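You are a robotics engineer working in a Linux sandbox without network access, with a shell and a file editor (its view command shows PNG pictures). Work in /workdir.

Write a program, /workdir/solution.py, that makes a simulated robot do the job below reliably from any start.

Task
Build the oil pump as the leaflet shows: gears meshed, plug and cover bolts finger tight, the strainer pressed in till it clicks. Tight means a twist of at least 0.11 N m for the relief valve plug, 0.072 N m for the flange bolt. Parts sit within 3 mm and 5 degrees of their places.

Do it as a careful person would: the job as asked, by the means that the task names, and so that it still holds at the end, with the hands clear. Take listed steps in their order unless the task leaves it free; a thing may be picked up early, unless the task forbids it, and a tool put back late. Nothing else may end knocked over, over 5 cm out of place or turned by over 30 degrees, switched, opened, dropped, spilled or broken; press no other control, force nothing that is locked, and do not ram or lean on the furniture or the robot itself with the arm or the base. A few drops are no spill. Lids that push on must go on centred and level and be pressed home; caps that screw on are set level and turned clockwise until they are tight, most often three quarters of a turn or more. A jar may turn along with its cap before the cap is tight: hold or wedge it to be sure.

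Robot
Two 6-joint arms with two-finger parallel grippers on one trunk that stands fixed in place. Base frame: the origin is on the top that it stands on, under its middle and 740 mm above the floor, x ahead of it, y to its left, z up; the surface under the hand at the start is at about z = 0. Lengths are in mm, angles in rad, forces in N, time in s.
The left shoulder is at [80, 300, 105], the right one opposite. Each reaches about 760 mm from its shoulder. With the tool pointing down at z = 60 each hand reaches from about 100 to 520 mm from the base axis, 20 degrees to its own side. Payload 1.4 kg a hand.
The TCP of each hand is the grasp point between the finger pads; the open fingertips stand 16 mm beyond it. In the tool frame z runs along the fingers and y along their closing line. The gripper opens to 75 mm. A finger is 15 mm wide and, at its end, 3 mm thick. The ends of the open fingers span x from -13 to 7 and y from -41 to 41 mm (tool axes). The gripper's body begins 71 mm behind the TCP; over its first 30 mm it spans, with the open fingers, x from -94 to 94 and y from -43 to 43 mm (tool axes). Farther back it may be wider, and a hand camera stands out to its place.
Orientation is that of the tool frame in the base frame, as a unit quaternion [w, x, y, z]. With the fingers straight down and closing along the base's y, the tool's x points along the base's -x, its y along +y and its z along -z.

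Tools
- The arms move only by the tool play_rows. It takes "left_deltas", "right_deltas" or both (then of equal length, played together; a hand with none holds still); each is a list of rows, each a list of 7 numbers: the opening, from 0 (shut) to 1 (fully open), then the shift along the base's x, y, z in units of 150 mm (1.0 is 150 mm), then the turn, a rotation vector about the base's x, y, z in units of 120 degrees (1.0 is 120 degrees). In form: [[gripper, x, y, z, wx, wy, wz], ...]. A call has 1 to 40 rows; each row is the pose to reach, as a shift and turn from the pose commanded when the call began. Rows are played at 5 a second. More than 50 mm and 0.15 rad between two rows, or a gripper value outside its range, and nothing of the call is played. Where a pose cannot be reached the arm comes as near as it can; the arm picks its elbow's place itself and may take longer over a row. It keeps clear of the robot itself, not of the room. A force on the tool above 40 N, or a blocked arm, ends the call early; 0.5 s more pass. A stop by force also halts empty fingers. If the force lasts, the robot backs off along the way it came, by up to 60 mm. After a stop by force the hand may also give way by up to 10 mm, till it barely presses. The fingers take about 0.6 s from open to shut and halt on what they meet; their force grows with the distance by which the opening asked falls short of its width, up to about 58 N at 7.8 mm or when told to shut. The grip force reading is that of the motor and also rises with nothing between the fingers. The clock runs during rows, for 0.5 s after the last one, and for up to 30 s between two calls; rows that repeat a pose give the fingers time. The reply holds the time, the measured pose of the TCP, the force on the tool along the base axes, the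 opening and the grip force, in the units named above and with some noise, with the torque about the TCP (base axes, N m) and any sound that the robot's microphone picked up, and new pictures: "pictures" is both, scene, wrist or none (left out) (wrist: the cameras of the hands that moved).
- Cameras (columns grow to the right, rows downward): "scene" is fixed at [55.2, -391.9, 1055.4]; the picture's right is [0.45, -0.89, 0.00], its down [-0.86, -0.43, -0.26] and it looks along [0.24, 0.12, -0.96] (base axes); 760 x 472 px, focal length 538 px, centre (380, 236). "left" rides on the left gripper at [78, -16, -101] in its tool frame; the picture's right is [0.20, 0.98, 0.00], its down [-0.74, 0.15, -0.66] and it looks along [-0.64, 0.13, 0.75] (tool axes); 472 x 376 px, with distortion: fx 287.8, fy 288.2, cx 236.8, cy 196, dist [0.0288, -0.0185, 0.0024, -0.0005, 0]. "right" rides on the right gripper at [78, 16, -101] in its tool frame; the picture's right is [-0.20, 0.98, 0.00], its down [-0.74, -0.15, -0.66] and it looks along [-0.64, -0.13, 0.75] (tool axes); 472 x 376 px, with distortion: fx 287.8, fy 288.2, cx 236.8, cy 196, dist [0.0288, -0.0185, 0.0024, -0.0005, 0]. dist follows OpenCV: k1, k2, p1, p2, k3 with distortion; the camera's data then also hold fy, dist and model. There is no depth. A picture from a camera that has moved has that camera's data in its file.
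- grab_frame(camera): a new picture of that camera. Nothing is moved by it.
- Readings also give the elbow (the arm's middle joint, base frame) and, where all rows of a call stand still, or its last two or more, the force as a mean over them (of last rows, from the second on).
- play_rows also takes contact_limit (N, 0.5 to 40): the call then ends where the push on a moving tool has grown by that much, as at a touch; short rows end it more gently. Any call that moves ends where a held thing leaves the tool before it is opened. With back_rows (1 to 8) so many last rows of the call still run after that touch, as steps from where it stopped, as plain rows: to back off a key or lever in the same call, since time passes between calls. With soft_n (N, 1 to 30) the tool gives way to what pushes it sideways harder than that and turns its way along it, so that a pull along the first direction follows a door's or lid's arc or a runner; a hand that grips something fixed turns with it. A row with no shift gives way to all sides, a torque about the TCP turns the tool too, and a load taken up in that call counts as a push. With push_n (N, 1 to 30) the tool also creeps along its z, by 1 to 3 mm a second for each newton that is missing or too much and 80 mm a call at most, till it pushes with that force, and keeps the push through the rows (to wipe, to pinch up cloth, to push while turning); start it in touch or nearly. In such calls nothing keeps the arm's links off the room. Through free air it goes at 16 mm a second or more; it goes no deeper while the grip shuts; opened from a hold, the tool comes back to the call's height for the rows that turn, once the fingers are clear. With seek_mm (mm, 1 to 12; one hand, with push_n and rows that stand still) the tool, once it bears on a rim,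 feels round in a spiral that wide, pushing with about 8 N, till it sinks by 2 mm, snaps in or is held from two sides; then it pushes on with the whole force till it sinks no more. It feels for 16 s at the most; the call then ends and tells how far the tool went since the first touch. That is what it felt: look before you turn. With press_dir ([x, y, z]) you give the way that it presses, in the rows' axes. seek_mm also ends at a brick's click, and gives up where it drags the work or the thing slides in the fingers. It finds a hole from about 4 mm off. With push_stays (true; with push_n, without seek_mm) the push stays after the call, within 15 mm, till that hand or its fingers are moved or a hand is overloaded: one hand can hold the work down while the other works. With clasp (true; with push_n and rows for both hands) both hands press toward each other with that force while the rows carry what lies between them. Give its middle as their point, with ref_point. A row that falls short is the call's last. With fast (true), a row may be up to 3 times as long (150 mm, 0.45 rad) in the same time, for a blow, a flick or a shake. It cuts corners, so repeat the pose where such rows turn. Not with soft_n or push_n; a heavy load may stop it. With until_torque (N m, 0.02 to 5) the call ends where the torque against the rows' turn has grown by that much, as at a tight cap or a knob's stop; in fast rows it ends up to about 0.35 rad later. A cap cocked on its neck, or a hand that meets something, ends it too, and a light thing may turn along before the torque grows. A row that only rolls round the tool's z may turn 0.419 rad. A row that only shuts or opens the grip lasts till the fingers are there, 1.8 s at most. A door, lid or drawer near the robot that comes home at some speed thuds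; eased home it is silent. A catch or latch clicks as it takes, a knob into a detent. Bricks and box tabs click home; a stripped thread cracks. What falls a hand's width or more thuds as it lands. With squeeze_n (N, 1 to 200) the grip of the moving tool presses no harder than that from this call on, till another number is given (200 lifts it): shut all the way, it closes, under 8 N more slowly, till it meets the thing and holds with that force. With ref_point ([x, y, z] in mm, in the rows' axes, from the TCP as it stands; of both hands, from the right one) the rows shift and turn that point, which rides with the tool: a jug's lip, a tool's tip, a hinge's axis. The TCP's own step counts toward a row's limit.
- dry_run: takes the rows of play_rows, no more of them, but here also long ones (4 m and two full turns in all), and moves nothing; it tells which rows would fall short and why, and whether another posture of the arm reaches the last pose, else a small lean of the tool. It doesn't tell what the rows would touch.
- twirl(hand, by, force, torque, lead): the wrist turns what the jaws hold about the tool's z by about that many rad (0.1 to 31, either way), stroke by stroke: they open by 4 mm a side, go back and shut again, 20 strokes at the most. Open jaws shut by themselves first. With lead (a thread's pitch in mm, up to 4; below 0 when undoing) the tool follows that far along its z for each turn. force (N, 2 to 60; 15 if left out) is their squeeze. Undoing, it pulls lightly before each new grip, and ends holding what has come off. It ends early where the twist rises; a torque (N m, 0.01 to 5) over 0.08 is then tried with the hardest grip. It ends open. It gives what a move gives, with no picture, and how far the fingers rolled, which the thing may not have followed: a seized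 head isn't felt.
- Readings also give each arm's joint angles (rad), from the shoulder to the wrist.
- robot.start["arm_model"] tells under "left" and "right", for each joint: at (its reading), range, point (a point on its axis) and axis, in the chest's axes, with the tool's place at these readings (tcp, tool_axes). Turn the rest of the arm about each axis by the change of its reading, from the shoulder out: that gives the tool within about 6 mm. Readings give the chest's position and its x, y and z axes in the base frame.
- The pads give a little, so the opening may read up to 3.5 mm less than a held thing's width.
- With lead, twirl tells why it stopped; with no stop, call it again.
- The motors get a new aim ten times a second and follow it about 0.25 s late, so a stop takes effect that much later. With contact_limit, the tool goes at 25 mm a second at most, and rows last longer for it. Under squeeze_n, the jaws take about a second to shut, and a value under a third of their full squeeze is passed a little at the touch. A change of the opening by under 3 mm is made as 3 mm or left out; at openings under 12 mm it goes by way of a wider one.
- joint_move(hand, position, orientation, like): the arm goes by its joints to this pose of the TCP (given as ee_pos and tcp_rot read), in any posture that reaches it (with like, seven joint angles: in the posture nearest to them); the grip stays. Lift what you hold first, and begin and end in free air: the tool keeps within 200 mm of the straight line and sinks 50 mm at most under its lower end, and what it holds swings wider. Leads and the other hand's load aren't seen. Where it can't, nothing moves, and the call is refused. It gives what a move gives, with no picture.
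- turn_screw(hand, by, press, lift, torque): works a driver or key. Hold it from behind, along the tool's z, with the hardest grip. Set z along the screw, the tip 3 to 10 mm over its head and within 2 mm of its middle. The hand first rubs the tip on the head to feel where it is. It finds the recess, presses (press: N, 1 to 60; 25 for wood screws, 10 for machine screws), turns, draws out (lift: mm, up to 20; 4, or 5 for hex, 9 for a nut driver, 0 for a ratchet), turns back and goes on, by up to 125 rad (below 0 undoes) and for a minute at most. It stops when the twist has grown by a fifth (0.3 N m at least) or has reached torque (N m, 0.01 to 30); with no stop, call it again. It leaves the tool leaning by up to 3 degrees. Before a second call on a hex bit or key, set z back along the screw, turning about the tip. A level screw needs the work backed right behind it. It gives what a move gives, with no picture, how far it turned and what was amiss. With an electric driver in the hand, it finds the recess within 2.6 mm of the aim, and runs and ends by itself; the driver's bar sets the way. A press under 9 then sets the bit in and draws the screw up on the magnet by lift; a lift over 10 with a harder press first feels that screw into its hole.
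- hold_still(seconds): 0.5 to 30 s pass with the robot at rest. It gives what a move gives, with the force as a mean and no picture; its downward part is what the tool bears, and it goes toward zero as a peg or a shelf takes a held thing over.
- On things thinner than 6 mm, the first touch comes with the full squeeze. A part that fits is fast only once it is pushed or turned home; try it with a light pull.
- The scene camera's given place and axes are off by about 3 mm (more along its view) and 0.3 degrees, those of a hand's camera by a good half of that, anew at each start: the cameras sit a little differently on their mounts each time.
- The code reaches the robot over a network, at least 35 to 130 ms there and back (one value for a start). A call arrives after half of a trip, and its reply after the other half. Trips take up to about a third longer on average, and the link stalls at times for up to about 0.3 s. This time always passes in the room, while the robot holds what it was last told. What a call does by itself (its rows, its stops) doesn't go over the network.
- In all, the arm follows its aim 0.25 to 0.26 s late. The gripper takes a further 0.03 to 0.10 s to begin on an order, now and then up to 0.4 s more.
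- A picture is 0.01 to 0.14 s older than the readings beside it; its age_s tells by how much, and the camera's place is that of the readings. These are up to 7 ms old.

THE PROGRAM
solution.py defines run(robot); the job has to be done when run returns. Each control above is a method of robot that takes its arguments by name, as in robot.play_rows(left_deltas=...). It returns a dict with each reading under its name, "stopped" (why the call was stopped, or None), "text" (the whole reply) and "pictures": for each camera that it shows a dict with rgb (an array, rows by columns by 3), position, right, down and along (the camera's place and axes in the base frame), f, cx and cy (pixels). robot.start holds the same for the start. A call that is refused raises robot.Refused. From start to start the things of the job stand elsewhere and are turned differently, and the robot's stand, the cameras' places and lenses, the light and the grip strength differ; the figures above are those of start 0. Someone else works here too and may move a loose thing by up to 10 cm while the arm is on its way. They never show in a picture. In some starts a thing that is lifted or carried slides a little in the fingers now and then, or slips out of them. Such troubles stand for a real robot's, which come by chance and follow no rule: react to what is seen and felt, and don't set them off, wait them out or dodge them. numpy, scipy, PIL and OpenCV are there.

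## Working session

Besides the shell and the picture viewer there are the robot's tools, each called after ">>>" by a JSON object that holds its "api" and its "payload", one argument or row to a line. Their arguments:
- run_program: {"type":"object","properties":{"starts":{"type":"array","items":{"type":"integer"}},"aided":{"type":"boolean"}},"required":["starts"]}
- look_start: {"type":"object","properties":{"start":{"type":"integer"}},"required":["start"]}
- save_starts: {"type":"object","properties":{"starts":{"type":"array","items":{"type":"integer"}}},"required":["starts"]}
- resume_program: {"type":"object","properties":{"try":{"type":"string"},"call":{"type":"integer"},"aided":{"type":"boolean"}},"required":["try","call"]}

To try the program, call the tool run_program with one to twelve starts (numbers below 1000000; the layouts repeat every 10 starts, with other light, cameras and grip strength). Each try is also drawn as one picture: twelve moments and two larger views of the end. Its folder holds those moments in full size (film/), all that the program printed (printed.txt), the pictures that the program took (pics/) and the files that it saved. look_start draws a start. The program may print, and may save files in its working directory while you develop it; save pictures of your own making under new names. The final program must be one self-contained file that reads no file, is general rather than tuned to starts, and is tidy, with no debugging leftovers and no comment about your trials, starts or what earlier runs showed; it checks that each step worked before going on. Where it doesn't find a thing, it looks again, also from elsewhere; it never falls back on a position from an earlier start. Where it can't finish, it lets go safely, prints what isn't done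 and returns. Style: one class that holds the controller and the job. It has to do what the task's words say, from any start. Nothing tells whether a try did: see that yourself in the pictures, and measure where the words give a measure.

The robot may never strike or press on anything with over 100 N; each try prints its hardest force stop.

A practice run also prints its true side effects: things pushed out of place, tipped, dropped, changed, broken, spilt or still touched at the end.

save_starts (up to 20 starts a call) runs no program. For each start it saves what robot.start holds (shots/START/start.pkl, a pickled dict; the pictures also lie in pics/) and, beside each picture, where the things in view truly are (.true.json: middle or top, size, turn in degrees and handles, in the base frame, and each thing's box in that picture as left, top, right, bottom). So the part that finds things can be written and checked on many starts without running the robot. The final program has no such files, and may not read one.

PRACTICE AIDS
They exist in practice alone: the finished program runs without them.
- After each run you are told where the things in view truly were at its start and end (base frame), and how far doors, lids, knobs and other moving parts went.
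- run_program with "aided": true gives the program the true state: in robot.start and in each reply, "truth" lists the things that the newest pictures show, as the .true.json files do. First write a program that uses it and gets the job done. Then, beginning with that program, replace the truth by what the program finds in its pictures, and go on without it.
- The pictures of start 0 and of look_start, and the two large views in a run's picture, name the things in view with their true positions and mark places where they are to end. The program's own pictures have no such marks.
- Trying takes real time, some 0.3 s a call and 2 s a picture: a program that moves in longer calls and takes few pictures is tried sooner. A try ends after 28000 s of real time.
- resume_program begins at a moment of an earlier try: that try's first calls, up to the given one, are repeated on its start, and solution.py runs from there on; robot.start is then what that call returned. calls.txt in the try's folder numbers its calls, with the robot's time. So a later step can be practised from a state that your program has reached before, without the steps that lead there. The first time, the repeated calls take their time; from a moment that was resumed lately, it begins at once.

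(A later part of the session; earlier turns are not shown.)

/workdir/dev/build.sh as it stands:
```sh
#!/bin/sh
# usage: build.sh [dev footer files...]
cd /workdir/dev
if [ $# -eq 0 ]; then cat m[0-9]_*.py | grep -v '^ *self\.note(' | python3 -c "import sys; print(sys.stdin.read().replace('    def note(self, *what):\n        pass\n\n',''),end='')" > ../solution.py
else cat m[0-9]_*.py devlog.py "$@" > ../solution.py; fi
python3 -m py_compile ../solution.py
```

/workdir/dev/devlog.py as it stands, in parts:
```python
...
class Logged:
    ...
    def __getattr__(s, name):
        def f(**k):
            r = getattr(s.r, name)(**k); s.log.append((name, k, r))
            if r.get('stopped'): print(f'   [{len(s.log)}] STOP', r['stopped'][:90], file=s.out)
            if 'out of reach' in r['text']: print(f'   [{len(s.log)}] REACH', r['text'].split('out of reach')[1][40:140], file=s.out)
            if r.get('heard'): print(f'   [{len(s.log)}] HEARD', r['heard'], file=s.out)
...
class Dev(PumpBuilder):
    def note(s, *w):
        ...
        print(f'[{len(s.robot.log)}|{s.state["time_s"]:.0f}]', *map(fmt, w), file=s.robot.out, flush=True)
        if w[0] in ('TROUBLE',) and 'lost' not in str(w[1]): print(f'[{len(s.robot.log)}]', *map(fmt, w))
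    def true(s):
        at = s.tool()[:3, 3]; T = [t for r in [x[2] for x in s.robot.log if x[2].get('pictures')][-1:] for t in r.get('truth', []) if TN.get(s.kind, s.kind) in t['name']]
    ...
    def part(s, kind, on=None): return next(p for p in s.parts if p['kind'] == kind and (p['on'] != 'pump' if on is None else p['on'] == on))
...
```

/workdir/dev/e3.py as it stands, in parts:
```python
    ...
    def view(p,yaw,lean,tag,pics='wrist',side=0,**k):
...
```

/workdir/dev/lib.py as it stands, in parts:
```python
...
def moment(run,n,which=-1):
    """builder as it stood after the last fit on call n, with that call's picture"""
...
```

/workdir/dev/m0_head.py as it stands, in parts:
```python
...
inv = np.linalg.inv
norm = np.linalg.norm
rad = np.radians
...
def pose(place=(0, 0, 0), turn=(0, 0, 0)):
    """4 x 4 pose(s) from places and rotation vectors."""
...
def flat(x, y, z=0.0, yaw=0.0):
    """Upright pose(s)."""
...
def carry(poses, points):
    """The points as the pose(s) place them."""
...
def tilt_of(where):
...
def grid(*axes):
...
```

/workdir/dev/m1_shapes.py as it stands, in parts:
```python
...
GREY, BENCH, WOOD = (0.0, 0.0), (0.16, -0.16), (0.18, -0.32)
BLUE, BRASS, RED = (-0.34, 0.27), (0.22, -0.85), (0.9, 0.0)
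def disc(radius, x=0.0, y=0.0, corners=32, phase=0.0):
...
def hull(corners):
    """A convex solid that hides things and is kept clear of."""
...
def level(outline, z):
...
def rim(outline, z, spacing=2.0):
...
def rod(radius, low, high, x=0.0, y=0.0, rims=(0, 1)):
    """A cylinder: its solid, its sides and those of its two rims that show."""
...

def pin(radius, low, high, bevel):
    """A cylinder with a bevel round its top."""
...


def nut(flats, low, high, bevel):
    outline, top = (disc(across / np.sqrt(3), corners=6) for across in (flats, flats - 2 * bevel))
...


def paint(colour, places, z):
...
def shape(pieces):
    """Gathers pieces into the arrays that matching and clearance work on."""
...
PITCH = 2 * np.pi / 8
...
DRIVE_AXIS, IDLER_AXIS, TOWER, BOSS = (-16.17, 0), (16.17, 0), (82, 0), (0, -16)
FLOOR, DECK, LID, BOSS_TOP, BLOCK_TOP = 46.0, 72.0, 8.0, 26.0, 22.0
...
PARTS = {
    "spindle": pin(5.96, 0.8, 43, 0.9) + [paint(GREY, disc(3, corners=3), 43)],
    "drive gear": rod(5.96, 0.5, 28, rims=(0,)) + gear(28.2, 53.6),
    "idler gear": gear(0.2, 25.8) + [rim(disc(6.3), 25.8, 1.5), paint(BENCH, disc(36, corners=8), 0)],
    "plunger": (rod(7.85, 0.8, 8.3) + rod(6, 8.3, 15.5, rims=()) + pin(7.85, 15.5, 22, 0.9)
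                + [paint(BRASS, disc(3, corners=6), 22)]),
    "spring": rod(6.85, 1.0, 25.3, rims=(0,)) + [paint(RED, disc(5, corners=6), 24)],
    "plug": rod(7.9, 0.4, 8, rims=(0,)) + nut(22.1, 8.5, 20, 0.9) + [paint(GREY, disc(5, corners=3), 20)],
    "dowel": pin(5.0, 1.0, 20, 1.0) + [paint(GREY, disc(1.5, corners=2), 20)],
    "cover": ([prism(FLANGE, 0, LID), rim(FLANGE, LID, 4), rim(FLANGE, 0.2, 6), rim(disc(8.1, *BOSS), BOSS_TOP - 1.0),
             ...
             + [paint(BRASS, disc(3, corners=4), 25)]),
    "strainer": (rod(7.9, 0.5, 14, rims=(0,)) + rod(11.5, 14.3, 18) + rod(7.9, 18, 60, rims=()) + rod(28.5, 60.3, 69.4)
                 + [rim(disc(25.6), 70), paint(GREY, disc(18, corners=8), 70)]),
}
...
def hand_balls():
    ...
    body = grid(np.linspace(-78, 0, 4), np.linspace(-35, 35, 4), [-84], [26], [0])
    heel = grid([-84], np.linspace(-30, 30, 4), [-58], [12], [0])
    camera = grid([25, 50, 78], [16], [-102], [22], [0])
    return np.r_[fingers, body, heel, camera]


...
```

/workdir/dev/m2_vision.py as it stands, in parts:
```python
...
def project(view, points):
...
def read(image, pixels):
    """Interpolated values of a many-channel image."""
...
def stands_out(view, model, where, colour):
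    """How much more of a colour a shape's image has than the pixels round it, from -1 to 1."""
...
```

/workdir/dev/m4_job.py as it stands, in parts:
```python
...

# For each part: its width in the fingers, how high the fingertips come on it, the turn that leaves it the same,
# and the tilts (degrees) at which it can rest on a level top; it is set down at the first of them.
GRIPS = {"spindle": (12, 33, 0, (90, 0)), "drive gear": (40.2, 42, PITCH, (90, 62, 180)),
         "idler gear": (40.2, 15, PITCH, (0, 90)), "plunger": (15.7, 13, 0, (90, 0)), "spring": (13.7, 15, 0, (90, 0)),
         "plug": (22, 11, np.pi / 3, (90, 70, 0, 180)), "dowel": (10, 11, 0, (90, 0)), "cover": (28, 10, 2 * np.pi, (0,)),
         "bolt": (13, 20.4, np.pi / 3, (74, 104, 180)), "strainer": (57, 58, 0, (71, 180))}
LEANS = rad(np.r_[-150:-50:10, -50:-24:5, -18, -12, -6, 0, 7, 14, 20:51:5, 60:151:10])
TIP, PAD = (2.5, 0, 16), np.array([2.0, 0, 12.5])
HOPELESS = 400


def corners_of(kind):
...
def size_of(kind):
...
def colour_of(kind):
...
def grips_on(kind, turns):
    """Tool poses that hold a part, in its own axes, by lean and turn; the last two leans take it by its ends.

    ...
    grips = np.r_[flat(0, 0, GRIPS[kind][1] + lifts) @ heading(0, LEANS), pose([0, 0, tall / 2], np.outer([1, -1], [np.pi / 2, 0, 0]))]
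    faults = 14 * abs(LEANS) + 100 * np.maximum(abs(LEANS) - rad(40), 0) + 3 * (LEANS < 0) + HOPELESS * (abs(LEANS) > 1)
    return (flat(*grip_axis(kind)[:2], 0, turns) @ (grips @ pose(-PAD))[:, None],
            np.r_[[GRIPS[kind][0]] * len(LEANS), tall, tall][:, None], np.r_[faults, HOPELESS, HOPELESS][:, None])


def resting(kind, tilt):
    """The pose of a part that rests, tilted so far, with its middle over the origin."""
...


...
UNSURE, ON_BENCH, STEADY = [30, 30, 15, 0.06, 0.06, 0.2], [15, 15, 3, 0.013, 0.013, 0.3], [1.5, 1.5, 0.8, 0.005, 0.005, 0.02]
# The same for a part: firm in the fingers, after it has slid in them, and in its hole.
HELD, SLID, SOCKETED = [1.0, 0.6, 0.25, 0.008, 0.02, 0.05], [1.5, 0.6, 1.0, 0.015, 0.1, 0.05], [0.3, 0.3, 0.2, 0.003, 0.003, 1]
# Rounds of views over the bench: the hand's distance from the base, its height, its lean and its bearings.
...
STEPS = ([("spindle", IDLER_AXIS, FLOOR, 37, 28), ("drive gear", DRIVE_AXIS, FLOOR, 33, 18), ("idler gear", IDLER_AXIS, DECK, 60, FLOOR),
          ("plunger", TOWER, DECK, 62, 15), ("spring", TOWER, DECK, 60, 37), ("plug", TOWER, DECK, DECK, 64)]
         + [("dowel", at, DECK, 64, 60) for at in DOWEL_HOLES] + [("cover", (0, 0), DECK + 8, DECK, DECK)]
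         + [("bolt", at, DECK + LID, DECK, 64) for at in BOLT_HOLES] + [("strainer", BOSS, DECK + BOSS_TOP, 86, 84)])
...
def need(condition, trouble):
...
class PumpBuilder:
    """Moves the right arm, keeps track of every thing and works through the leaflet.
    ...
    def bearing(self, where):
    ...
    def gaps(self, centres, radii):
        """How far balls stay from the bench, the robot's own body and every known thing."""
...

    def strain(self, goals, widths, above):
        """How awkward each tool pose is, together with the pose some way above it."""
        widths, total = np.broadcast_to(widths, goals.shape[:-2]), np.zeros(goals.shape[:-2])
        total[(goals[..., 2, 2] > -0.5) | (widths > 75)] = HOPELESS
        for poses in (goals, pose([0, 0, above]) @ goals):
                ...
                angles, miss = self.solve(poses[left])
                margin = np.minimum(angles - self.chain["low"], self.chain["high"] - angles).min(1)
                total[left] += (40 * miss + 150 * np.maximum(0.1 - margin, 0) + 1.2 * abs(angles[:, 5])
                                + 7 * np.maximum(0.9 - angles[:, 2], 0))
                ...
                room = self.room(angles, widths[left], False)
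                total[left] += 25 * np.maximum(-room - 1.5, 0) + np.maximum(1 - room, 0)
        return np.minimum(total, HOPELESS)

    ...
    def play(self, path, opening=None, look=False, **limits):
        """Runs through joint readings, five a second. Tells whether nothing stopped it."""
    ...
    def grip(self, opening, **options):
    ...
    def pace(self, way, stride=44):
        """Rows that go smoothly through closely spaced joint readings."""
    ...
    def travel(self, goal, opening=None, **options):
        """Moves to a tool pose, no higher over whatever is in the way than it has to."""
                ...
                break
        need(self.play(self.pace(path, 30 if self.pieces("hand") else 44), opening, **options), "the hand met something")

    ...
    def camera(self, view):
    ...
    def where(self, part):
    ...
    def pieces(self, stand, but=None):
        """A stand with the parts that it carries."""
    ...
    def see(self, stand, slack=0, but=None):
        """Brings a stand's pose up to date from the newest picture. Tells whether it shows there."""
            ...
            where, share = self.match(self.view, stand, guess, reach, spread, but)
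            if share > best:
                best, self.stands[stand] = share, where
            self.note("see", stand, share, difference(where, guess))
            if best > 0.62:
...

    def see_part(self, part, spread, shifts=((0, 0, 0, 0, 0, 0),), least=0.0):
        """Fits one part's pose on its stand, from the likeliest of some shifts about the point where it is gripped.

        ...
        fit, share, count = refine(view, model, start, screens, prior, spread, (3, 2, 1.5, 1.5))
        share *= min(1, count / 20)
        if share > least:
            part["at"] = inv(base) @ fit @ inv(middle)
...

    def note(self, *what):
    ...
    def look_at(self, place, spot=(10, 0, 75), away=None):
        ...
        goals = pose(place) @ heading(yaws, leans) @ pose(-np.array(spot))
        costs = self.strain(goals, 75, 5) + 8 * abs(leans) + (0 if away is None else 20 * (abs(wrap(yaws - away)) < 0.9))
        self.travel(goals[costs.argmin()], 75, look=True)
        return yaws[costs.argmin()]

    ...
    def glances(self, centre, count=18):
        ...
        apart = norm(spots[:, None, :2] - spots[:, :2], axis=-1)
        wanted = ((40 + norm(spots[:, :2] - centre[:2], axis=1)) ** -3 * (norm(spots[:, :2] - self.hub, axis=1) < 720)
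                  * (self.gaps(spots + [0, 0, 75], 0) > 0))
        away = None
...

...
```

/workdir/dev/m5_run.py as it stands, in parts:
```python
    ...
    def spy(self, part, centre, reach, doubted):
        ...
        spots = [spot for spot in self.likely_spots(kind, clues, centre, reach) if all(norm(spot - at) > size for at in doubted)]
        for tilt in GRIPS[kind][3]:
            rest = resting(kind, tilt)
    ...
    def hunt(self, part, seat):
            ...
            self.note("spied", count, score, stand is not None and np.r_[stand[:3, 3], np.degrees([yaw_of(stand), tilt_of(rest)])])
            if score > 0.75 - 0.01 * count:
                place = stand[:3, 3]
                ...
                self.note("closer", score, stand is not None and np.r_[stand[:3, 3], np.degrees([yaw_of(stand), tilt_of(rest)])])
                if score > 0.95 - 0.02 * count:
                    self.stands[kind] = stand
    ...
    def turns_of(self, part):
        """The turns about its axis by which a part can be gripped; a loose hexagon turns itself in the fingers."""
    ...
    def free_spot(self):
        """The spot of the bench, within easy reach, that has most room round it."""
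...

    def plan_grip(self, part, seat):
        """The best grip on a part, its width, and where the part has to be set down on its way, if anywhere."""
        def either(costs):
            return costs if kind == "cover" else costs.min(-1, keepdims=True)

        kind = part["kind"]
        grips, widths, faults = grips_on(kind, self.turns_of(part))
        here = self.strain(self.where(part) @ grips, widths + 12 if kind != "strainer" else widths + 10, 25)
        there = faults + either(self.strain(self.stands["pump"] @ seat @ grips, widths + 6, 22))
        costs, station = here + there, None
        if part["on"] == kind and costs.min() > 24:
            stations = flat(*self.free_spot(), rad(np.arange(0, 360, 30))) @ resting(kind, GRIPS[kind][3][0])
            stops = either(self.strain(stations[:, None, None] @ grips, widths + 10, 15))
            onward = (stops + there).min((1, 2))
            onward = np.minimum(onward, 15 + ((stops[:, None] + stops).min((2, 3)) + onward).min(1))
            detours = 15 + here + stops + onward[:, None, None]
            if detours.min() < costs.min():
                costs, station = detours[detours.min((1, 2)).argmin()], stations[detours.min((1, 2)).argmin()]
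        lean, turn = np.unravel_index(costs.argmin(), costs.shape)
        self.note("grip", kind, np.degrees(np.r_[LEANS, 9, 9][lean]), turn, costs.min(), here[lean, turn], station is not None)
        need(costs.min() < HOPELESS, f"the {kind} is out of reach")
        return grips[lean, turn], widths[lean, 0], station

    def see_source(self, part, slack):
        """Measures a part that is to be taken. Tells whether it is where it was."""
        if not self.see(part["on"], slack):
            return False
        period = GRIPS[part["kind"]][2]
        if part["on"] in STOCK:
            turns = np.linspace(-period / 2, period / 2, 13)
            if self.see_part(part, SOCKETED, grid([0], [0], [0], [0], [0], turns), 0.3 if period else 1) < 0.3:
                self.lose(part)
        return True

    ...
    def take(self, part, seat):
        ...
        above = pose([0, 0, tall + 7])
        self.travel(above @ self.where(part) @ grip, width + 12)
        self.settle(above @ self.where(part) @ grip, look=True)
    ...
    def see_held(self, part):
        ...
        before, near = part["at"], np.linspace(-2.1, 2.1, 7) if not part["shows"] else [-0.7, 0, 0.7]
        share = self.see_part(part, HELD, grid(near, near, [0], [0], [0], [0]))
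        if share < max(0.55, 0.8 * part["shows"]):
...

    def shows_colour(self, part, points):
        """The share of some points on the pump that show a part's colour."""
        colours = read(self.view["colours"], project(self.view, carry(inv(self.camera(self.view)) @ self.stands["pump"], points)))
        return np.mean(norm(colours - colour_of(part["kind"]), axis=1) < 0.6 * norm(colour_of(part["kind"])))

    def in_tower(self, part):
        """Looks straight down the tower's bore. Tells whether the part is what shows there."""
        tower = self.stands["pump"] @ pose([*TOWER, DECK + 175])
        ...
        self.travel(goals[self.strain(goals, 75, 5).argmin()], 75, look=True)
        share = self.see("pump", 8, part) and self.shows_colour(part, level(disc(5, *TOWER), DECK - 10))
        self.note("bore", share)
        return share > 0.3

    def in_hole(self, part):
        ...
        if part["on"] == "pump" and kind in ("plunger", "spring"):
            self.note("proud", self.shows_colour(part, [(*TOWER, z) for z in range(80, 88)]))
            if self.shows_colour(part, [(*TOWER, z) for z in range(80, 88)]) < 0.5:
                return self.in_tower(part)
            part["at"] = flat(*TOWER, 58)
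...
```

View /workdir/v/a.png

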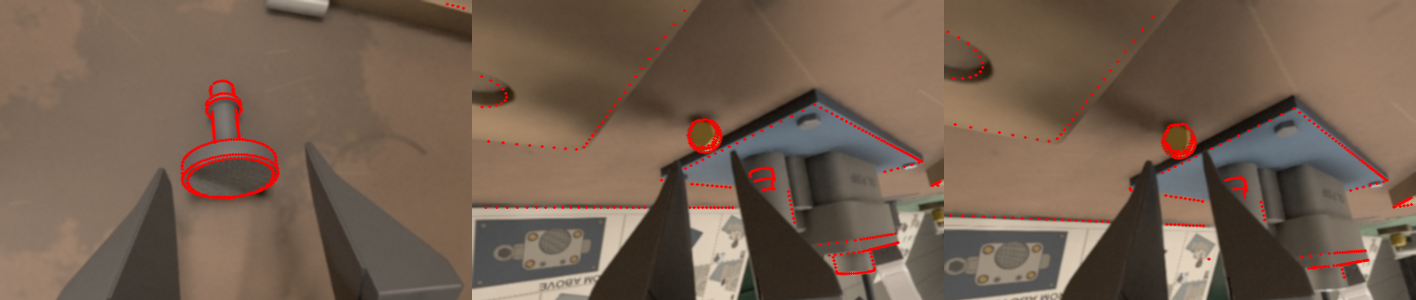

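```bash
cd /workdir/dev; python3 - <<'E'
def sub(f,*pairs):
    s=open(f).read()
    for a,b in pairs:
        assert s.count(a)==1,(f,a,s.count(a))
        s=s.replace(a,b)
    open(f,'w').write(s)
def cut(f,a,b,new):
    s=open(f).read(); i=s.index(a); k=s.index(b,i) if b else len(s); open(f,'w').write(s[:i]+new+s[k:])
open('ed.py','w').write('''def sub(f,*pairs):
    s=open(f).read()
    for a,b in pairs:
        assert s.count(a)==1,(f,a,s.count(a))
        s=s.replace(a,b)
    open(f,'w').write(s)
def cut(f,a,b,new):
    s=open(f).read(); i=s.index(a); k=s.index(b,i) if b else len(s); open(f,'w').write(s[:i]+new+s[k:])
''')
sub('m1_shapes.py',
('''    "plunger": (rod(7.85, 0.8, 8.3) + rod(6, 8.3, 15.5, rims=()) + pin(7.85, 15.5, 22, 0.9)
                + [paint(BRASS, disc(3, corners=6), 22)]),''','''    "plunger": rod(7.85, 1, 7) + rod(6.4, 7, 15, rims=()) + rod(7.85, 15, 21) + [paint(BRASS, disc(3, corners=6), 22)],'''),
('pin(5.0, 1.0, 20, 1.0) +','rod(5, 0.9, 19.4) +'),
('pin(5.96, 0.8, 43, 0.9) +','rod(5.96, 0.8, 42.1) + [rim(disc(5), 43, 1.5)] +'),
('''    "strainer": (rod(7.9, 0.5, 14, rims=(0,)) + rod(11.5, 14.3, 18) + rod(7.9, 18, 60, rims=()) + rod(28.5, 60.3, 69.4)
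                 + [rim(disc(25.6), 70), paint(GREY, disc(18, corners=8), 70)]),''',
'''    "strainer": (rod(8, 0.5, 13.7, rims=(0,)) + rod(11.7, 13.7, 18.2) + rod(8, 18.2, 53.6, rims=(1,)) + rod(28.8, 61, 70)
                 + [hull(np.r_[level(disc(8, corners=16), 53.6), level(disc(28.8, corners=16), 61)]),
                    rim(disc(25.6), 70), paint(GREY, disc(18, corners=8), 70)]),'''),
('''    heel = grid([-84], np.linspace(-30, 30, 4), [-58], [12], [0])
''','''    heel = [(-84, side * y, -58, 14, side / 2) for y in (5, 28) for side in (1, -1)]
'''))
cut('m1_shapes.py','def pin(','def nut(','')
cut('m4_job.py','# For each part: its width','LEANS =','''# For each part: its width in the fingers, how high the fingertips come on it, the turn that leaves it the same,
# the tilts (degrees) at which it rests firmly on a level top, and others at which it may be found.
GRIPS = {"spindle": (12, 33, 0, (0, 90), ()), "drive gear": (40.2, 42, PITCH, (90,), (62, 180)),
         "idler gear": (40.2, 15, PITCH, (0,), (90,)), "plunger": (15.7, 13, 0, (0, 90), ()),
         "spring": (13.7, 15, 0, (0, 90), ()), "plug": (22, 11, np.pi / 3, (0, 90), (70, 180)),
         "dowel": (10, 11, 0, (0, 90), ()), "cover": (28, 10, 2 * np.pi, (0,), ()),
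         "bolt": (13, 20.4, np.pi / 3, (74, 104), (180,)), "strainer": (57, 58, 0, (71,), (180,))}
# The parts whose two ends are alike.
REVERSIBLE = ("spindle", "idler gear", "plunger", "spring", "dowel")
''')
sub('m4_job.py',
('''    faults = 14 * abs(LEANS) + 100 * np.maximum(abs(LEANS) - rad(40), 0) + 3 * (LEANS < 0) + HOPELESS * (abs(LEANS) > 1)
''','''    faults = np.interp(np.degrees(LEANS), [-56, -50, -15, 0, 40, 50, 60, 61], [HOPELESS, 70, 8, 0, 10, 30, 70, HOPELESS])
'''),
('np.r_[faults, HOPELESS, HOPELESS][:, None])','np.r_[faults, [HOPELESS] * 2][:, None])'),
('''def resting(kind, tilt):''','''def other_end(kind):
    """The turn that puts a part's top where its foot was."""
    return pose([0, 0, corners_of(kind)[:, 2].max() + corners_of(kind)[:, 2].min()], [np.pi, 0, 0])


def resting(kind, tilt):'''),
('''    def strain(self, goals, widths, above):
        """How awkward each tool pose is, together with the pose some way above it."""
        widths, total = np.broadcast_to(widths, goals.shape[:-2]), np.zeros(goals.shape[:-2])
''','''    def strain(self, goals, widths, above, margin=1):
        """How awkward each tool pose is, together with the pose some way above it."""
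        widths, total = np.broadcast_to(widths, goals.shape[:-2]), 12 * abs(goals[..., 2, 1])
'''),
('''                margin = np.minimum(angles - self.chain["low"], self.chain["high"] - angles).min(1)
                total[left] += (40 * miss + 150 * np.maximum(0.1 - margin, 0)''','''                spare = np.minimum(angles - self.chain["low"], self.chain["high"] - angles).min(1)
                total[left] += (40 * miss + 150 * np.maximum(0.1 - spare, 0)'''),
('np.maximum(1 - room, 0)','np.maximum(margin - room, 0)'),
('costs = self.strain(goals, 75, 5) +','costs = self.strain(goals, 75, 5, 20) +'),
('''        self.travel(goals[costs.argmin()], 75, look=True)
        return yaws''','''        self.travel(goals[costs.argmin()], 75, look=True)
        return yaws'''),
('''        need(self.play(self.pace(path, 30 if self.pieces("hand") else 44), opening, **options), "the hand met something")''',
'''        arrived = self.play(self.pace(path, 30 if self.pieces("hand") else 44), opening, **options)
        need(arrived or (opening == 75 and not self.state["stopped"]), "the hand met something")'''),
('''        wanted = ((40 + norm(spots[:, :2] - centre[:2], axis=1)) ** -3 * (norm(spots[:, :2] - self.hub, axis=1) < 720)
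                  * (self.gaps(spots + [0, 0, 75], 0) > 0))''','''        wanted = ((40 + norm(spots[:, :2] - centre[:2], axis=1)) ** -3 * (abs(norm(spots[:, :2] - self.hub, axis=1) - 410) < 310)
                  * (self.gaps(spots + [0, 0, 75], 0) > 0))'''),
('''            if share > best:
                best, self.stands[stand] = share, where
            self.note("see"''','''            if stand in PARTS and size_of(stand) < 36:
                # A small thing's size tells little of its distance: go by the top that it lies on and by its last place.
                ray, trust = where[:3, 3] - self.camera(self.view)[:3, 3], np.array([1, 1, 3 if slack < 10 else 100])
                where[:3, 3] -= ray * ((where - guess)[:3, 3] * trust @ ray) / (ray * trust @ ray)
                share += 0.2 * stands_out(self.view, shape(self.pieces(stand)), inv(self.camera(self.view)) @ where, colour_of(stand))
            if share > best:
                best, self.stands[stand] = share, where
            self.note("see"'''),
('''        share *= min(1, count / 20)
''','''        share = share * min(1, count / 20) + (0 if stand == "hand" else 0.2 * max(stands_out(view, model, fit, colour_of(part["kind"])), 0))
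'''),
('HELD, SLID, SOCKETED = [1.0, 0.6, 0.25, 0.008, 0.02, 0.05], [1.5, 0.6, 1.0, 0.015, 0.1, 0.05], [0.3, 0.3, 0.2, 0.003, 0.003, 1]',
'''HELD, HELD_ASLANT = [1.0, 0.6, 0.25, 0.008, 0.02, 0.05], [0.3, 0.6, 0.6, 0.008, 0.02, 0.05]
SLID, SOCKETED = [1.5, 0.6, 1.0, 0.015, 0.1, 0.05], [0.3, 0.3, 0.2, 0.003, 0.003, 1]'''),
('# The same for a part: firm in the fingers, after','# The same for a part: firm in the fingers, straight or aslant, after'))
sub('m5_run.py',('for tilt in GRIPS[kind][3]:','for tilt in GRIPS[kind][3] + GRIPS[kind][4]:'),
('share = self.see_part(part, HELD, grid(','share = self.see_part(part, HELD if tilt_of(before) > rad(147) else HELD_ASLANT, grid('),
('if score > 0.75 - 0.01 * count:','if score > 0.65 - 0.01 * count:'),('if score > 0.95 - 0.02 * count:','if score > 0.8 - 0.015 * count:'),
('''        self.travel(above @ self.where(part) @ grip, width + 12)''','''        self.travel(above @ self.where(part) @ grip, width + (18 if abs(grip[2, 1]) > 0.9 else 12))'''))
cut('m5_run.py','    def plan_grip','    def see_source','''    def plan_grip(self, part, seat):
        """The best grip on a part, its width, and where the part has to be set down on its way, if anywhere."""
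        def any_turn(costs):
            return costs if kind == "cover" else costs.min(-1, keepdims=True)

        kind, station = part["kind"], None
        grips, widths, faults = grips_on(kind, self.turns_of(part))
        ends = [part["at"]] + ([part["at"] @ other_end(kind)] if part["on"] == kind and kind in REVERSIBLE else [])
        here = self.strain((self.stands[part["on"]] @ ends)[:, None, None] @ grips, widths + 12, 25) + 10 * (abs(grips[..., 2, 1]) > 0.9)
        there = faults + any_turn(self.strain(self.stands["pump"] @ seat @ grips, widths + 6, 22))
        costs = here + there
        if part["on"] == kind and costs.min() > 18:
            # Let go at a tilt near one of its firm rests, a part comes to rest there.
            rests = GRIPS[kind][3]
            tilts = rests + ((6,) if rests[0] == 0 else ()) + ((110,) if rests[-1] else ())
            spot = self.free_spot()
            stations = np.array([flat(*spot, self.bearing(pose(spot)) + rad([0, 90, 180, 270])) @ resting(kind, tilt) for tilt in tilts])
            falls = abs(np.subtract.outer(tilts, rests)).argmin(1)
            stops = any_turn(self.strain(stations[:, :, None, None] @ grips, widths + 10, 15))
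            onward = there
            for _ in range(3):
                detours = 12 + stops + (stops + onward).min((2, 3), keepdims=True)[falls]
                onward = np.minimum(there, detours.min((0, 1)))
            costs = here + onward
        end, lean, turn = np.unravel_index(costs.argmin(), costs.shape)
        if costs[end, lean, turn] < (here + there)[end, lean, turn]:
            station = stations.reshape(-1, 4, 4)[detours[:, :, lean, turn % detours.shape[3]].argmin()]
        self.note("grip", kind, np.degrees(np.r_[LEANS, 9, 9][lean]), end, turn, costs.min(), here[end, lean, turn], station is not None and np.degrees(tilt_of(station)))
        need(costs.min() < HOPELESS, f"the {kind} is out of reach")
        part["at"] = ends[end]
        return grips[lean, turn], widths[lean, 0], station

''')
cut('m5_run.py','    def shows_colour','    def in_tower','''    def shows_colour(self, part, points):
        """The share of some points on the pump that show a part's hue."""
        colours = read(self.view["colours"], project(self.view, carry(inv(self.camera(self.view)) @ self.stands["pump"], points)))
        along = colours @ colour_of(part["kind"]) / norm(colour_of(part["kind"]))
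        return np.mean(along > np.maximum(0.85 * norm(colours, axis=1), 0.27))

''')
sub('m5_run.py',('''        share = self.see("pump", 8, part) and self.shows_colour(part, level(disc(5, *TOWER), DECK - 10))
''','''        bore = np.concatenate([disc(radius, *TOWER, 12) for radius in (2, 4, 5.5, 7)])
        share = self.see("pump", 8, part) and self.shows_colour(part, level(bore, DECK - 10))
'''),('return share > 0.3\n','return share > 0.2\n'),
('''            self.note("proud", self.shows_colour(part, [(*TOWER, z) for z in range(80, 88)]))
            if self.shows_colour(part, [(*TOWER, z) for z in range(80, 88)]) < 0.5:
''','''            sight = inv(self.stands["pump"]) @ self.camera(self.view)[:, 3] - [*TOWER, DECK, 1]
            self.note("proud", self.shows_colour(part, [(*TOWER, z) for z in range(82, 88)]), sight[:3])
            if norm(sight[:2]) < 0.6 * sight[2] or self.shows_colour(part, [(*TOWER, z) for z in range(82, 88)]) < 0.7:
'''))
E
cat > t12.py <<'E'
from lib import *
import time,copy
np.set_printoptions(precision=0)
for r,kind,L in (('023_start6','plunger',[72,76]),('023_start6','spring',[72,113,135,153])):
  for n in L:
    j=moment(r,n); print(kind,n,'%.2f'%j.shows_colour({'kind':kind},level(np.concatenate([disc(radius, *TOWER, 12) for radius in (2, 4, 5.5, 7)]),DECK-10)),end='; ')
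j=moment('023_start6',153); print(j.shows_colour({'kind':'plunger'},level(disc(3,*TOWER),60)))
PumpBuilder.note=lambda s,*w: print(*[round(float(x)) if isinstance(x,float) else x for x in w[2:]],end=' | ')
j=moment('023_start6',17); rng=np.random.default_rng(0)
for kind,axis,mouth,loose,home in STEPS[:7]+STEPS[9:10]+STEPS[13:]:
    p=next(p for p in j.parts if p['kind']==kind); old=dict(p); seat=j.seat_for(kind,axis,loose)
    for tilt in GRIPS[kind][3]+GRIPS[kind][4]:
        if tilt==0: continue
        print(kind,tilt,end=': '); t=time.time(); W=flat(250,-20,j.bench,rng.uniform(0,6.3)); T=tilt
        for k in range(4):
            j.stands[kind]=W; p.update(on=kind,at=resting(kind,T))
            try: g,w,st=j.plan_grip(p,seat)
            except RuntimeError as e: print(e); break
            if st is None: break
            T=min(GRIPS[kind][3],key=lambda r:abs(r-np.degrees(tilt_of(st)))); W=flat(*st[:2,3],j.bench,np.arctan2(st[1,2],st[0,2])+.1)
        print('%.0fs'%(time.time()-t))
    p.update(old); j.stands.pop(kind,None)
E
python3 t12.py
```

```text
plunger 72 0.46; plunger 76 0.42; spring 72 0.00; spring 113 0.42; spring 135 0.44; spring 153 0.33; 0.53125
spindle 90: -100 0 12 27 0 110 | -50 0 12 15 1 0 | 0 0 23 0 0 False | 6s
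drive gear 90: 516 0 1 97 12 90 | -35 0 3 51 5 False | 1s
drive gear 62: 45 0 0 25 4 False | 0s
drive gear 180: 150 0 5 101 3 110 | 60 0 0 77 7 False | 1s
idler gear 90: 60 1 0 19 6 6 | 0 0 0 0 0 False | 1s
plunger 90: 60 1 0 19 3 6 | 7 0 0 2 0 False | 3s
spring 90: -100 0 12 29 1 110 | -45 0 12 17 0 6 | 7 0 18 2 0 False | 5s
plug 90: -100 0 10 29 1 110 | -45 0 10 17 0 6 | 7 0 18 2 0 False | 4s
plug 70: -45 0 10 18 2 6 | 7 0 18 2 0 False | 2s
plug 180: 150 0 14 39 2 110 | 60 0 22 25 2 6 | 7 0 6 2 0 False | 5s
dowel 90: -100 0 12 32 2 110 | -45 0 12 18 2 6 | 7 0 18 2 0 False | 5s
bolt 74: 70 0 22 30 2 74 | 40 0 22 12 2 False | 1s
bolt 104: -90 0 10 33 3 74 | 40 0 22 12 2 False | 1s
bolt 180: 150 0 16 43 3 110 | 100 0 22 31 0 74 | 40 0 22 13 2 False | 2s
strainer 71: -45 0 12 26 1 71 | 25 0 0 8 2 False | 1s
strainer 180: -140 0 21 26 3 110 | 25 0 0 8 2 False | 1s
```

```bash
cd /workdir/dev; python3 - <<'E'
from ed import *
sub('devlog.py',("            r = getattr(s.r, name)(**k); s.log.append((name, k, r))\n","            r = getattr(s.r, name)(**k); s.log.append((name, k, r))\n            if r.get('time_s', 0) > getattr(type(s), 'cap', 2300): raise TimeoutError('cap')\n"),
("        if w[0] in ('TROUBLE',) and 'lost' not in str(w[1]): print(f'[{len(s.robot.log)}]', *map(fmt, w))\n",""))
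E
./build.sh x17.py
```

```text
(no output)
```

>>> {"api": "run_program", "payload": {
  "starts": [1,2,3,4,5,6,7,8],
  "aided": true
}}

```text
start 1: the program ran to its end; ended at 2300 s after 657 calls; force stops 0; side effects: none; picture: runs/024_start1/film.png
truly, at the start (base frame, mm): idler spindle middle [192.0, -140.0, 30.0], turned -70.0 degrees; drive gear middle [173.0, -88.0, 33.0], turned -70.0 degrees; idler gear middle [254.0, 32.0, 13.0], turned -20.0 degrees; relief plunger middle [209.0, -187.0, 25.0], turned -70.0 degrees; relief spring middle [155.0, -207.0, 25.0], turned -70.0 degrees; pump cover middle [553.0, -171.0, 13.0], turned -40.0 degrees; dowel middle [118.0, -108.0, 24.0], turned -70.0 degrees; dowel middle [136.0, -155.0, 24.0], turned -70.0 degrees; relief valve plug middle [515.0, -346.0, 27.0], turned -39.0 degrees; oil strainer middle [579.0, -402.0, 44.0], turned -39.0 degrees; flange bolt middle [471.0, -385.0, 25.0], turned -39.0 degrees; flange bolt middle [502.0, -410.0, 25.0], turned -22.0 degrees; flange bolt middle [533.0, -435.0, 25.0], turned -5.0 degrees; flange bolt middle [564.0, -460.0, 25.0], turned 12.0 degrees; pump leaflet middle [600.0, 26.0, 133.0], turned -42.0 degrees; wide parts block middle [164.0, -145.0, 11.0], turned -70.0 degrees
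truly, at the end (base frame, mm): pump cover middle [363.0, -152.0, 85.0], turned -45.0 degrees; relief valve plug middle [422.0, -210.0, 81.0], turned -162.0 degrees; oil strainer middle [297.0, -435.0, 19.0], turned -170.0 degrees; flange bolt middle [412.0, -161.0, 84.0], turned -155.0 degrees; flange bolt middle [373.0, -200.0, 84.0], turned -159.0 degrees; flange bolt middle [356.0, -104.0, 84.0], turned -83.0 degrees; wide parts block middle [165.0, -144.0, 11.0], turned -70.0 degrees
FAILED 657 TimeoutError('cap')

start 2: the program ran to its end; ended at 2001 s after 549 calls; force stops 0; side effects: none; picture: runs/024_start2/film.png
truly, at the start (base frame, mm): idler spindle middle [203.0, -118.0, 30.0], turned -75.0 degrees; drive gear middle [189.0, -65.0, 33.0], turned -75.0 degrees; idler gear middle [276.0, 128.0, 13.0], turned -54.0 degrees; relief plunger middle [216.0, -166.0, 25.0], turned -75.0 degrees; relief spring middle [160.0, -181.0, 25.0], turned -75.0 degrees; pump cover middle [642.0, -222.0, 13.0], turned -42.0 degrees; dowel middle [133.0, -80.0, 24.0], turned -75.0 degrees; dowel middle [146.0, -128.0, 24.0], turned -75.0 degrees; relief valve plug middle [440.0, -353.0, 27.0], turned -29.0 degrees; oil strainer middle [513.0, -397.0, 44.0], turned -29.0 degrees; flange bolt middle [403.0, -399.0, 25.0], turned -29.0 degrees; flange bolt middle [438.0, -419.0, 25.0], turned -12.0 degrees; flange bolt middle [473.0, -438.0, 25.0], turned 5.0 degrees; flange bolt middle [508.0, -457.0, 25.0], turned 22.0 degrees; bolt block middle [472.0, -399.0, 11.0], turned -29.0 degrees; pump leaflet middle [532.0, 93.0, 133.0], turned -47.0 degrees
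truly, at the end (base frame, mm): idler gear middle [376.0, -164.0, 59.0], turned -113.0 degrees; pump cover middle [363.0, -152.0, 85.0], turned -45.0 degrees; dowel middle [373.0, -118.0, 70.0], turned -124.0 degrees; relief valve plug middle [422.0, -210.0, 81.0], turned -162.0 degrees; oil strainer middle [352.0, -164.0, 119.0], turned 11.0 degrees; flange bolt middle [412.0, -161.0, 84.0], turned -155.0 degrees; flange bolt middle [325.0, -131.0, 89.0], turned -43.0 degrees; flange bolt middle [373.0, -200.0, 84.0], turned -39.0 degrees; flange bolt middle [356.0, -104.0, 84.0], turned -22.0 degrees; wide parts block middle [176.0, -119.0, 11.0], turned -75.0 degrees; pump leaflet middle [532.0, 93.0, 133.0], turned -47.0 degrees; bolt block middle [473.0, -400.0, 11.0], turned -28.0 degrees
END 2000.8

start 3: the program ran to its end; ended at 2305 s after 680 calls; force stops 1, the hardest at 40 N; side effects: none; picture: runs/024_start3/film.png
truly, at the start (base frame, mm): idler spindle middle [186.0, -115.0, 30.0], turned -61.0 degrees; drive gear middle [160.0, -66.0, 33.0], turned -61.0 degrees; idler gear middle [308.0, 31.0, 13.0], turned -21.0 degrees; relief plunger middle [211.0, -158.0, 25.0], turned -61.0 degrees; relief spring middle [160.0, -186.0, 25.0], turned -61.0 degrees; pump cover middle [562.0, -174.0, 13.0], turned -56.0 degrees; dowel middle [109.0, -95.0, 24.0], turned -61.0 degrees; dowel middle [133.0, -138.0, 24.0], turned -61.0 degrees; relief valve plug middle [550.0, -327.0, 27.0], turned -40.0 degrees; oil strainer middle [614.0, -383.0, 44.0], turned -40.0 degrees; flange bolt middle [506.0, -365.0, 25.0], turned -40.0 degrees; flange bolt middle [537.0, -391.0, 25.0], turned -23.0 degrees; flange bolt middle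 [567.0, -416.0, 25.0], turned -6.0 degrees; flange bolt middle [598.0, -442.0, 25.0], turned 11.0 degrees; pump leaflet middle [561.0, 79.0, 133.0], turned -44.0 degrees; wide parts block middle [160.0, -124.0, 11.0], turned -61.0 degrees
truly, at the end (base frame, mm): drive gear middle [352.0, -141.0, 45.0], turned -90.0 degrees; idler gear middle [376.0, -164.0, 59.0], turned -67.0 degrees; relief plunger middle [250.0, -150.0, 11.0], turned -53.0 degrees; pump cover middle [498.0, -153.0, 20.0], turned -50.0 degrees; dowel middle [395.0, -145.0, 77.0], turned -67.0 degrees; relief valve plug middle [422.0, -210.0, 81.0], turned -163.0 degrees; oil strainer middle [293.0, -425.0, 35.0], turned -9.0 degrees; flange bolt middle [325.0, -358.0, 7.0], turned -179.0 degrees; flange bolt middle [301.0, -449.0, 9.0], turned -16.0 degrees; flange bolt middle [648.0, -358.0, 29.0], turned 5.0 degrees; wide parts block middle [160.0, -123.0, 11.0], turned -61.0 degrees; bolt block middle [617.0, -341.0, 11.0], turned -20.0 degrees
FAILED 680 TimeoutError('cap')

start 4: the program ran to its end; ended at 2310 s after 542 calls; force stops 0; side effects: none; picture: runs/024_start4/film.png
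truly, at the start (base frame, mm): idler spindle middle [199.0, -149.0, 30.0], turned -64.0 degrees; drive gear middle [175.0, -100.0, 33.0], turned -64.0 degrees; idler gear middle [404.0, 150.0, 13.0], turned -44.0 degrees; relief plunger middle [221.0, -194.0, 25.0], turned -64.0 degrees; relief spring middle [168.0, -219.0, 25.0], turned -64.0 degrees; pump cover middle [588.0, -193.0, 13.0], turned -51.0 degrees; dowel middle [144.0, -170.0, 24.0], turned -64.0 degrees; relief valve plug middle [421.0, -359.0, 27.0], turned -27.0 degrees; oil strainer middle [495.0, -399.0, 44.0], turned -27.0 degrees; flange bolt middle [386.0, -406.0, 25.0], turned -27.0 degrees; flange bolt middle [422.0, -424.0, 25.0], turned -10.0 degrees; flange bolt middle [457.0, -442.0, 25.0], turned 7.0 degrees; flange bolt middle [493.0, -460.0, 25.0], turned 24.0 degrees; bolt block middle [454.0, -403.0, 11.0], turned -27.0 degrees; wide parts block middle [172.0, -157.0, 11.0], turned -64.0 degrees; pump leaflet middle [623.0, 4.0, 133.0], turned -46.0 degrees
truly, at the end (base frame, mm): idler gear middle [376.0, -164.0, 59.0], turned -112.0 degrees; pump cover middle [364.0, -152.0, 85.0], turned -45.0 degrees; dowel middle [373.0, -118.0, 70.0], turned -136.0 degrees; dowel middle [399.0, -143.0, 70.0], turned -142.0 degrees; relief valve plug middle [422.0, -210.0, 81.0], turned -162.0 degrees; oil strainer middle [180.0, 19.0, 18.0], turned 25.0 degrees; flange bolt middle [412.0, -161.0, 84.0], turned -156.0 degrees; flange bolt middle [316.0, -144.0, 84.0], turned -85.0 degrees; flange bolt middle [373.0, -200.0, 84.0], turned -38.0 degrees; flange bolt middle [494.0, -460.0, 25.0], turned 25.0 degrees; wide parts block middle [172.0, -157.0, 11.0], turned -64.0 degrees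; bolt block middle [455.0, -404.0, 11.0], turned -26.0 degrees; pump leaflet middle [627.0, 6.0, 133.0], turned -47.0 degrees
FAILED 542 TimeoutError('cap')

start 5: the program ran to its end; ended at 2230 s after 690 calls; force stops 1, the hardest at 40 N; side effects: none; picture: runs/024_start5/film.png
truly, at the start (base frame, mm): idler spindle middle [172.0, -107.0, 30.0], turned -68.0 degrees; drive gear middle [152.0, -56.0, 33.0], turned -68.0 degrees; idler gear middle [248.0, 62.0, 13.0], turned -37.0 degrees; relief plunger middle [191.0, -153.0, 25.0], turned -68.0 degrees; relief spring middle [137.0, -175.0, 25.0], turned -68.0 degrees; pump cover middle [558.0, -288.0, 13.0], turned -15.0 degrees; dowel middle [98.0, -77.0, 24.0], turned -68.0 degrees; dowel middle [117.0, -124.0, 24.0], turned -68.0 degrees; relief valve plug middle [473.0, -403.0, 27.0], turned -41.0 degrees; oil strainer middle [535.0, -461.0, 44.0], turned -41.0 degrees; flange bolt middle [427.0, -441.0, 25.0], turned -41.0 degrees; flange bolt middle [457.0, -467.0, 25.0], turned -24.0 degrees; flange bolt middle [488.0, -493.0, 25.0], turned -7.0 degrees; flange bolt middle [518.0, -519.0, 25.0], turned 10.0 degrees; pump leaflet middle [585.0, 35.0, 133.0], turned -44.0 degrees; bolt block middle [494.0, -455.0, 11.0], turned -41.0 degrees
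truly, at the end (base frame, mm): pump cover middle [364.0, -152.0, 85.0], turned -45.0 degrees; dowel middle [373.0, -117.0, 70.0], turned -167.0 degrees; relief valve plug middle [422.0, -210.0, 81.0], turned -164.0 degrees; oil strainer middle [353.0, -164.0, 119.0], turned 15.0 degrees; flange bolt middle [303.0, -421.0, 9.0], turned -15.0 degrees; flange bolt middle [316.0, -144.0, 84.0], turned -147.0 degrees; flange bolt middle [373.0, -200.0, 84.0], turned -101.0 degrees; flange bolt middle [260.0, -429.0, 7.0], turned -44.0 degrees; wide parts block middle [145.0, -112.0, 11.0], turned -68.0 degrees; pump leaflet middle [585.0, 35.0, 133.0], turned -44.0 degrees; bolt block middle [497.0, -457.0, 11.0], turned -40.0 degrees
END 2230.2

start 6: the program ran to its end; ended at 1774 s after 521 calls; force stops 0; side effects: none; picture: runs/024_start6/film.png
truly, at the start (base frame, mm): idler spindle middle [179.0, -110.0, 30.0], turned -40.0 degrees; drive gear middle [137.0, -74.0, 33.0], turned -40.0 degrees; idler gear middle [265.0, 89.0, 13.0], turned -16.0 degrees; relief plunger middle [217.0, -142.0, 25.0], turned -40.0 degrees; pump cover middle [589.0, -203.0, 13.0], turned -43.0 degrees; dowel middle [99.0, -119.0, 24.0], turned -40.0 degrees; dowel middle [138.0, -151.0, 24.0], turned -40.0 degrees; relief valve plug middle [448.0, -329.0, 27.0], turned -38.0 degrees; oil strainer middle [513.0, -385.0, 44.0], turned -38.0 degrees; flange bolt middle [404.0, -369.0, 25.0], turned -38.0 degrees; flange bolt middle [436.0, -393.0, 25.0], turned -21.0 degrees; flange bolt middle [467.0, -418.0, 25.0], turned -4.0 degrees; flange bolt middle [498.0, -443.0, 25.0], turned 13.0 degrees; bolt block middle [472.0, -380.0, 11.0], turned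 -38.0 degrees; pump leaflet middle [547.0, 95.0, 133.0], turned -44.0 degrees; wide parts block middle [157.0, -128.0, 11.0], turned -40.0 degrees
truly, at the end (base frame, mm): idler gear middle [376.0, -163.0, 59.0], turned -114.0 degrees; pump cover middle [364.0, -152.0, 85.0], turned -46.0 degrees; dowel middle [374.0, -117.0, 70.0], turned -80.0 degrees; relief valve plug middle [422.0, -210.0, 74.0], turned -40.0 degrees; oil strainer middle [352.0, -163.0, 119.0], turned -4.0 degrees; flange bolt middle [412.0, -161.0, 77.0], turned -104.0 degrees; flange bolt middle [316.0, -144.0, 77.0], turned -22.0 degrees; flange bolt middle [373.0, -200.0, 77.0], turned 10.0 degrees; flange bolt middle [356.0, -104.0, 77.0], turned 31.0 degrees; wide parts block middle [157.0, -128.0, 11.0], turned -41.0 degrees; bolt block middle [474.0, -381.0, 11.0], turned -38.0 degrees; pump leaflet middle [547.0, 95.0, 133.0], turned -44.0 degrees
END 1773.9

start 7: the program ran to its end; ended at 1748 s after 509 calls; force stops 0; side effects: none; picture: runs/024_start7/film.png
truly, at the start (base frame, mm): idler spindle middle [185.0, 42.0, 30.0], turned -46.0 degrees; drive gear middle [147.0, 82.0, 33.0], turned -46.0 degrees; idler gear middle [327.0, 22.0, 13.0], turned -53.0 degrees; relief plunger middle [220.0, 6.0, 25.0], turned -46.0 degrees; relief spring middle [178.0, -34.0, 25.0], turned -46.0 degrees; pump cover middle [633.0, -158.0, 13.0], turned -59.0 degrees; dowel middle [105.0, 42.0, 24.0], turned -46.0 degrees; dowel middle [140.0, 6.0, 24.0], turned -46.0 degrees; relief valve plug middle [439.0, -348.0, 27.0], turned -37.0 degrees; oil strainer middle [504.0, -401.0, 44.0], turned -37.0 degrees; flange bolt middle [395.0, -388.0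, 25.0], turned -37.0 degrees; flange bolt middle [427.0, -412.0, 25.0], turned -20.0 degrees; flange bolt middle [459.0, -436.0, 25.0], turned -3.0 degrees; flange bolt middle [491.0, -460.0, 25.0], turned 14.0 degrees; bolt block middle [463.0, -398.0, 11.0], turned -37.0 degrees; pump leaflet middle [498.0, 132.0, 133.0], turned -39.0 degrees
truly, at the end (base frame, mm): pump cover middle [364.0, -152.0, 85.0], turned -45.0 degrees; relief valve plug middle [422.0, -210.0, 74.0], turned -40.0 degrees; oil strainer middle [353.0, -164.0, 119.0], turned 2.0 degrees; flange bolt middle [412.0, -161.0, 77.0], turned -40.0 degrees; flange bolt middle [316.0, -144.0, 77.0], turned -22.0 degrees; flange bolt middle [373.0, -200.0, 77.0], turned 20.0 degrees; flange bolt middle [356.0, -104.0, 77.0], turned 21.0 degrees; bolt block middle [465.0, -399.0, 11.0], turned -37.0 degrees; wide parts block middle [162.0, 28.0, 11.0], turned -47.0 degrees; pump leaflet middle [498.0, 132.0, 133.0], turned -39.0 degrees
END 1747.9

start 8: the program ran to its end; ended at 2032 s after 589 calls; force stops 0; side effects: none; picture: runs/024_start8/film.png
truly, at the start (base frame, mm): idler spindle middle [187.0, 5.0, 30.0], turned -44.0 degrees; drive gear middle [147.0, 43.0, 33.0], turned -44.0 degrees; idler gear middle [317.0, -21.0, 13.0], turned -41.0 degrees; relief plunger middle [223.0, -30.0, 25.0], turned -44.0 degrees; relief spring middle [183.0, -72.0, 25.0], turned -44.0 degrees; pump cover middle [645.0, -192.0, 13.0], turned -45.0 degrees; dowel middle [107.0, 1.0, 24.0], turned -44.0 degrees; dowel middle [143.0, -34.0, 24.0], turned -44.0 degrees; relief valve plug middle [512.0, -361.0, 27.0], turned -31.0 degrees; oil strainer middle [583.0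, -408.0, 44.0], turned -31.0 degrees; flange bolt middle [473.0, -406.0, 25.0], turned -31.0 degrees; flange bolt middle [507.0, -426.0, 25.0], turned -14.0 degrees; flange bolt middle [541.0, -447.0, 25.0], turned 3.0 degrees; flange bolt middle [575.0, -468.0, 25.0], turned 20.0 degrees; pump leaflet middle [528.0, 119.0, 133.0], turned -42.0 degrees; bolt block middle [541.0, -409.0, 11.0], turned -31.0 degrees
truly, at the end (base frame, mm): pump cover middle [365.0, -152.0, 85.0], turned -45.0 degrees; dowel middle [374.0, -117.0, 70.0], turned -57.0 degrees; relief valve plug middle [422.0, -210.0, 74.0], turned -160.0 degrees; oil strainer middle [353.0, -163.0, 119.0], turned 11.0 degrees; flange bolt middle [412.0, -161.0, 77.0], turned -23.0 degrees; flange bolt middle [316.0, -144.0, 77.0], turned -36.0 degrees; flange bolt middle [373.0, -200.0, 77.0], turned 18.0 degrees; flange bolt middle [356.0, -104.0, 77.0], turned 35.0 degrees; wide parts block middle [164.0, -11.0, 11.0], turned -44.0 degrees; pump leaflet middle [528.0, 119.0, 133.0], turned -42.0 degrees; bolt block middle [545.0, -411.0, 11.0], turned -29.0 degrees
END 2031.6
```

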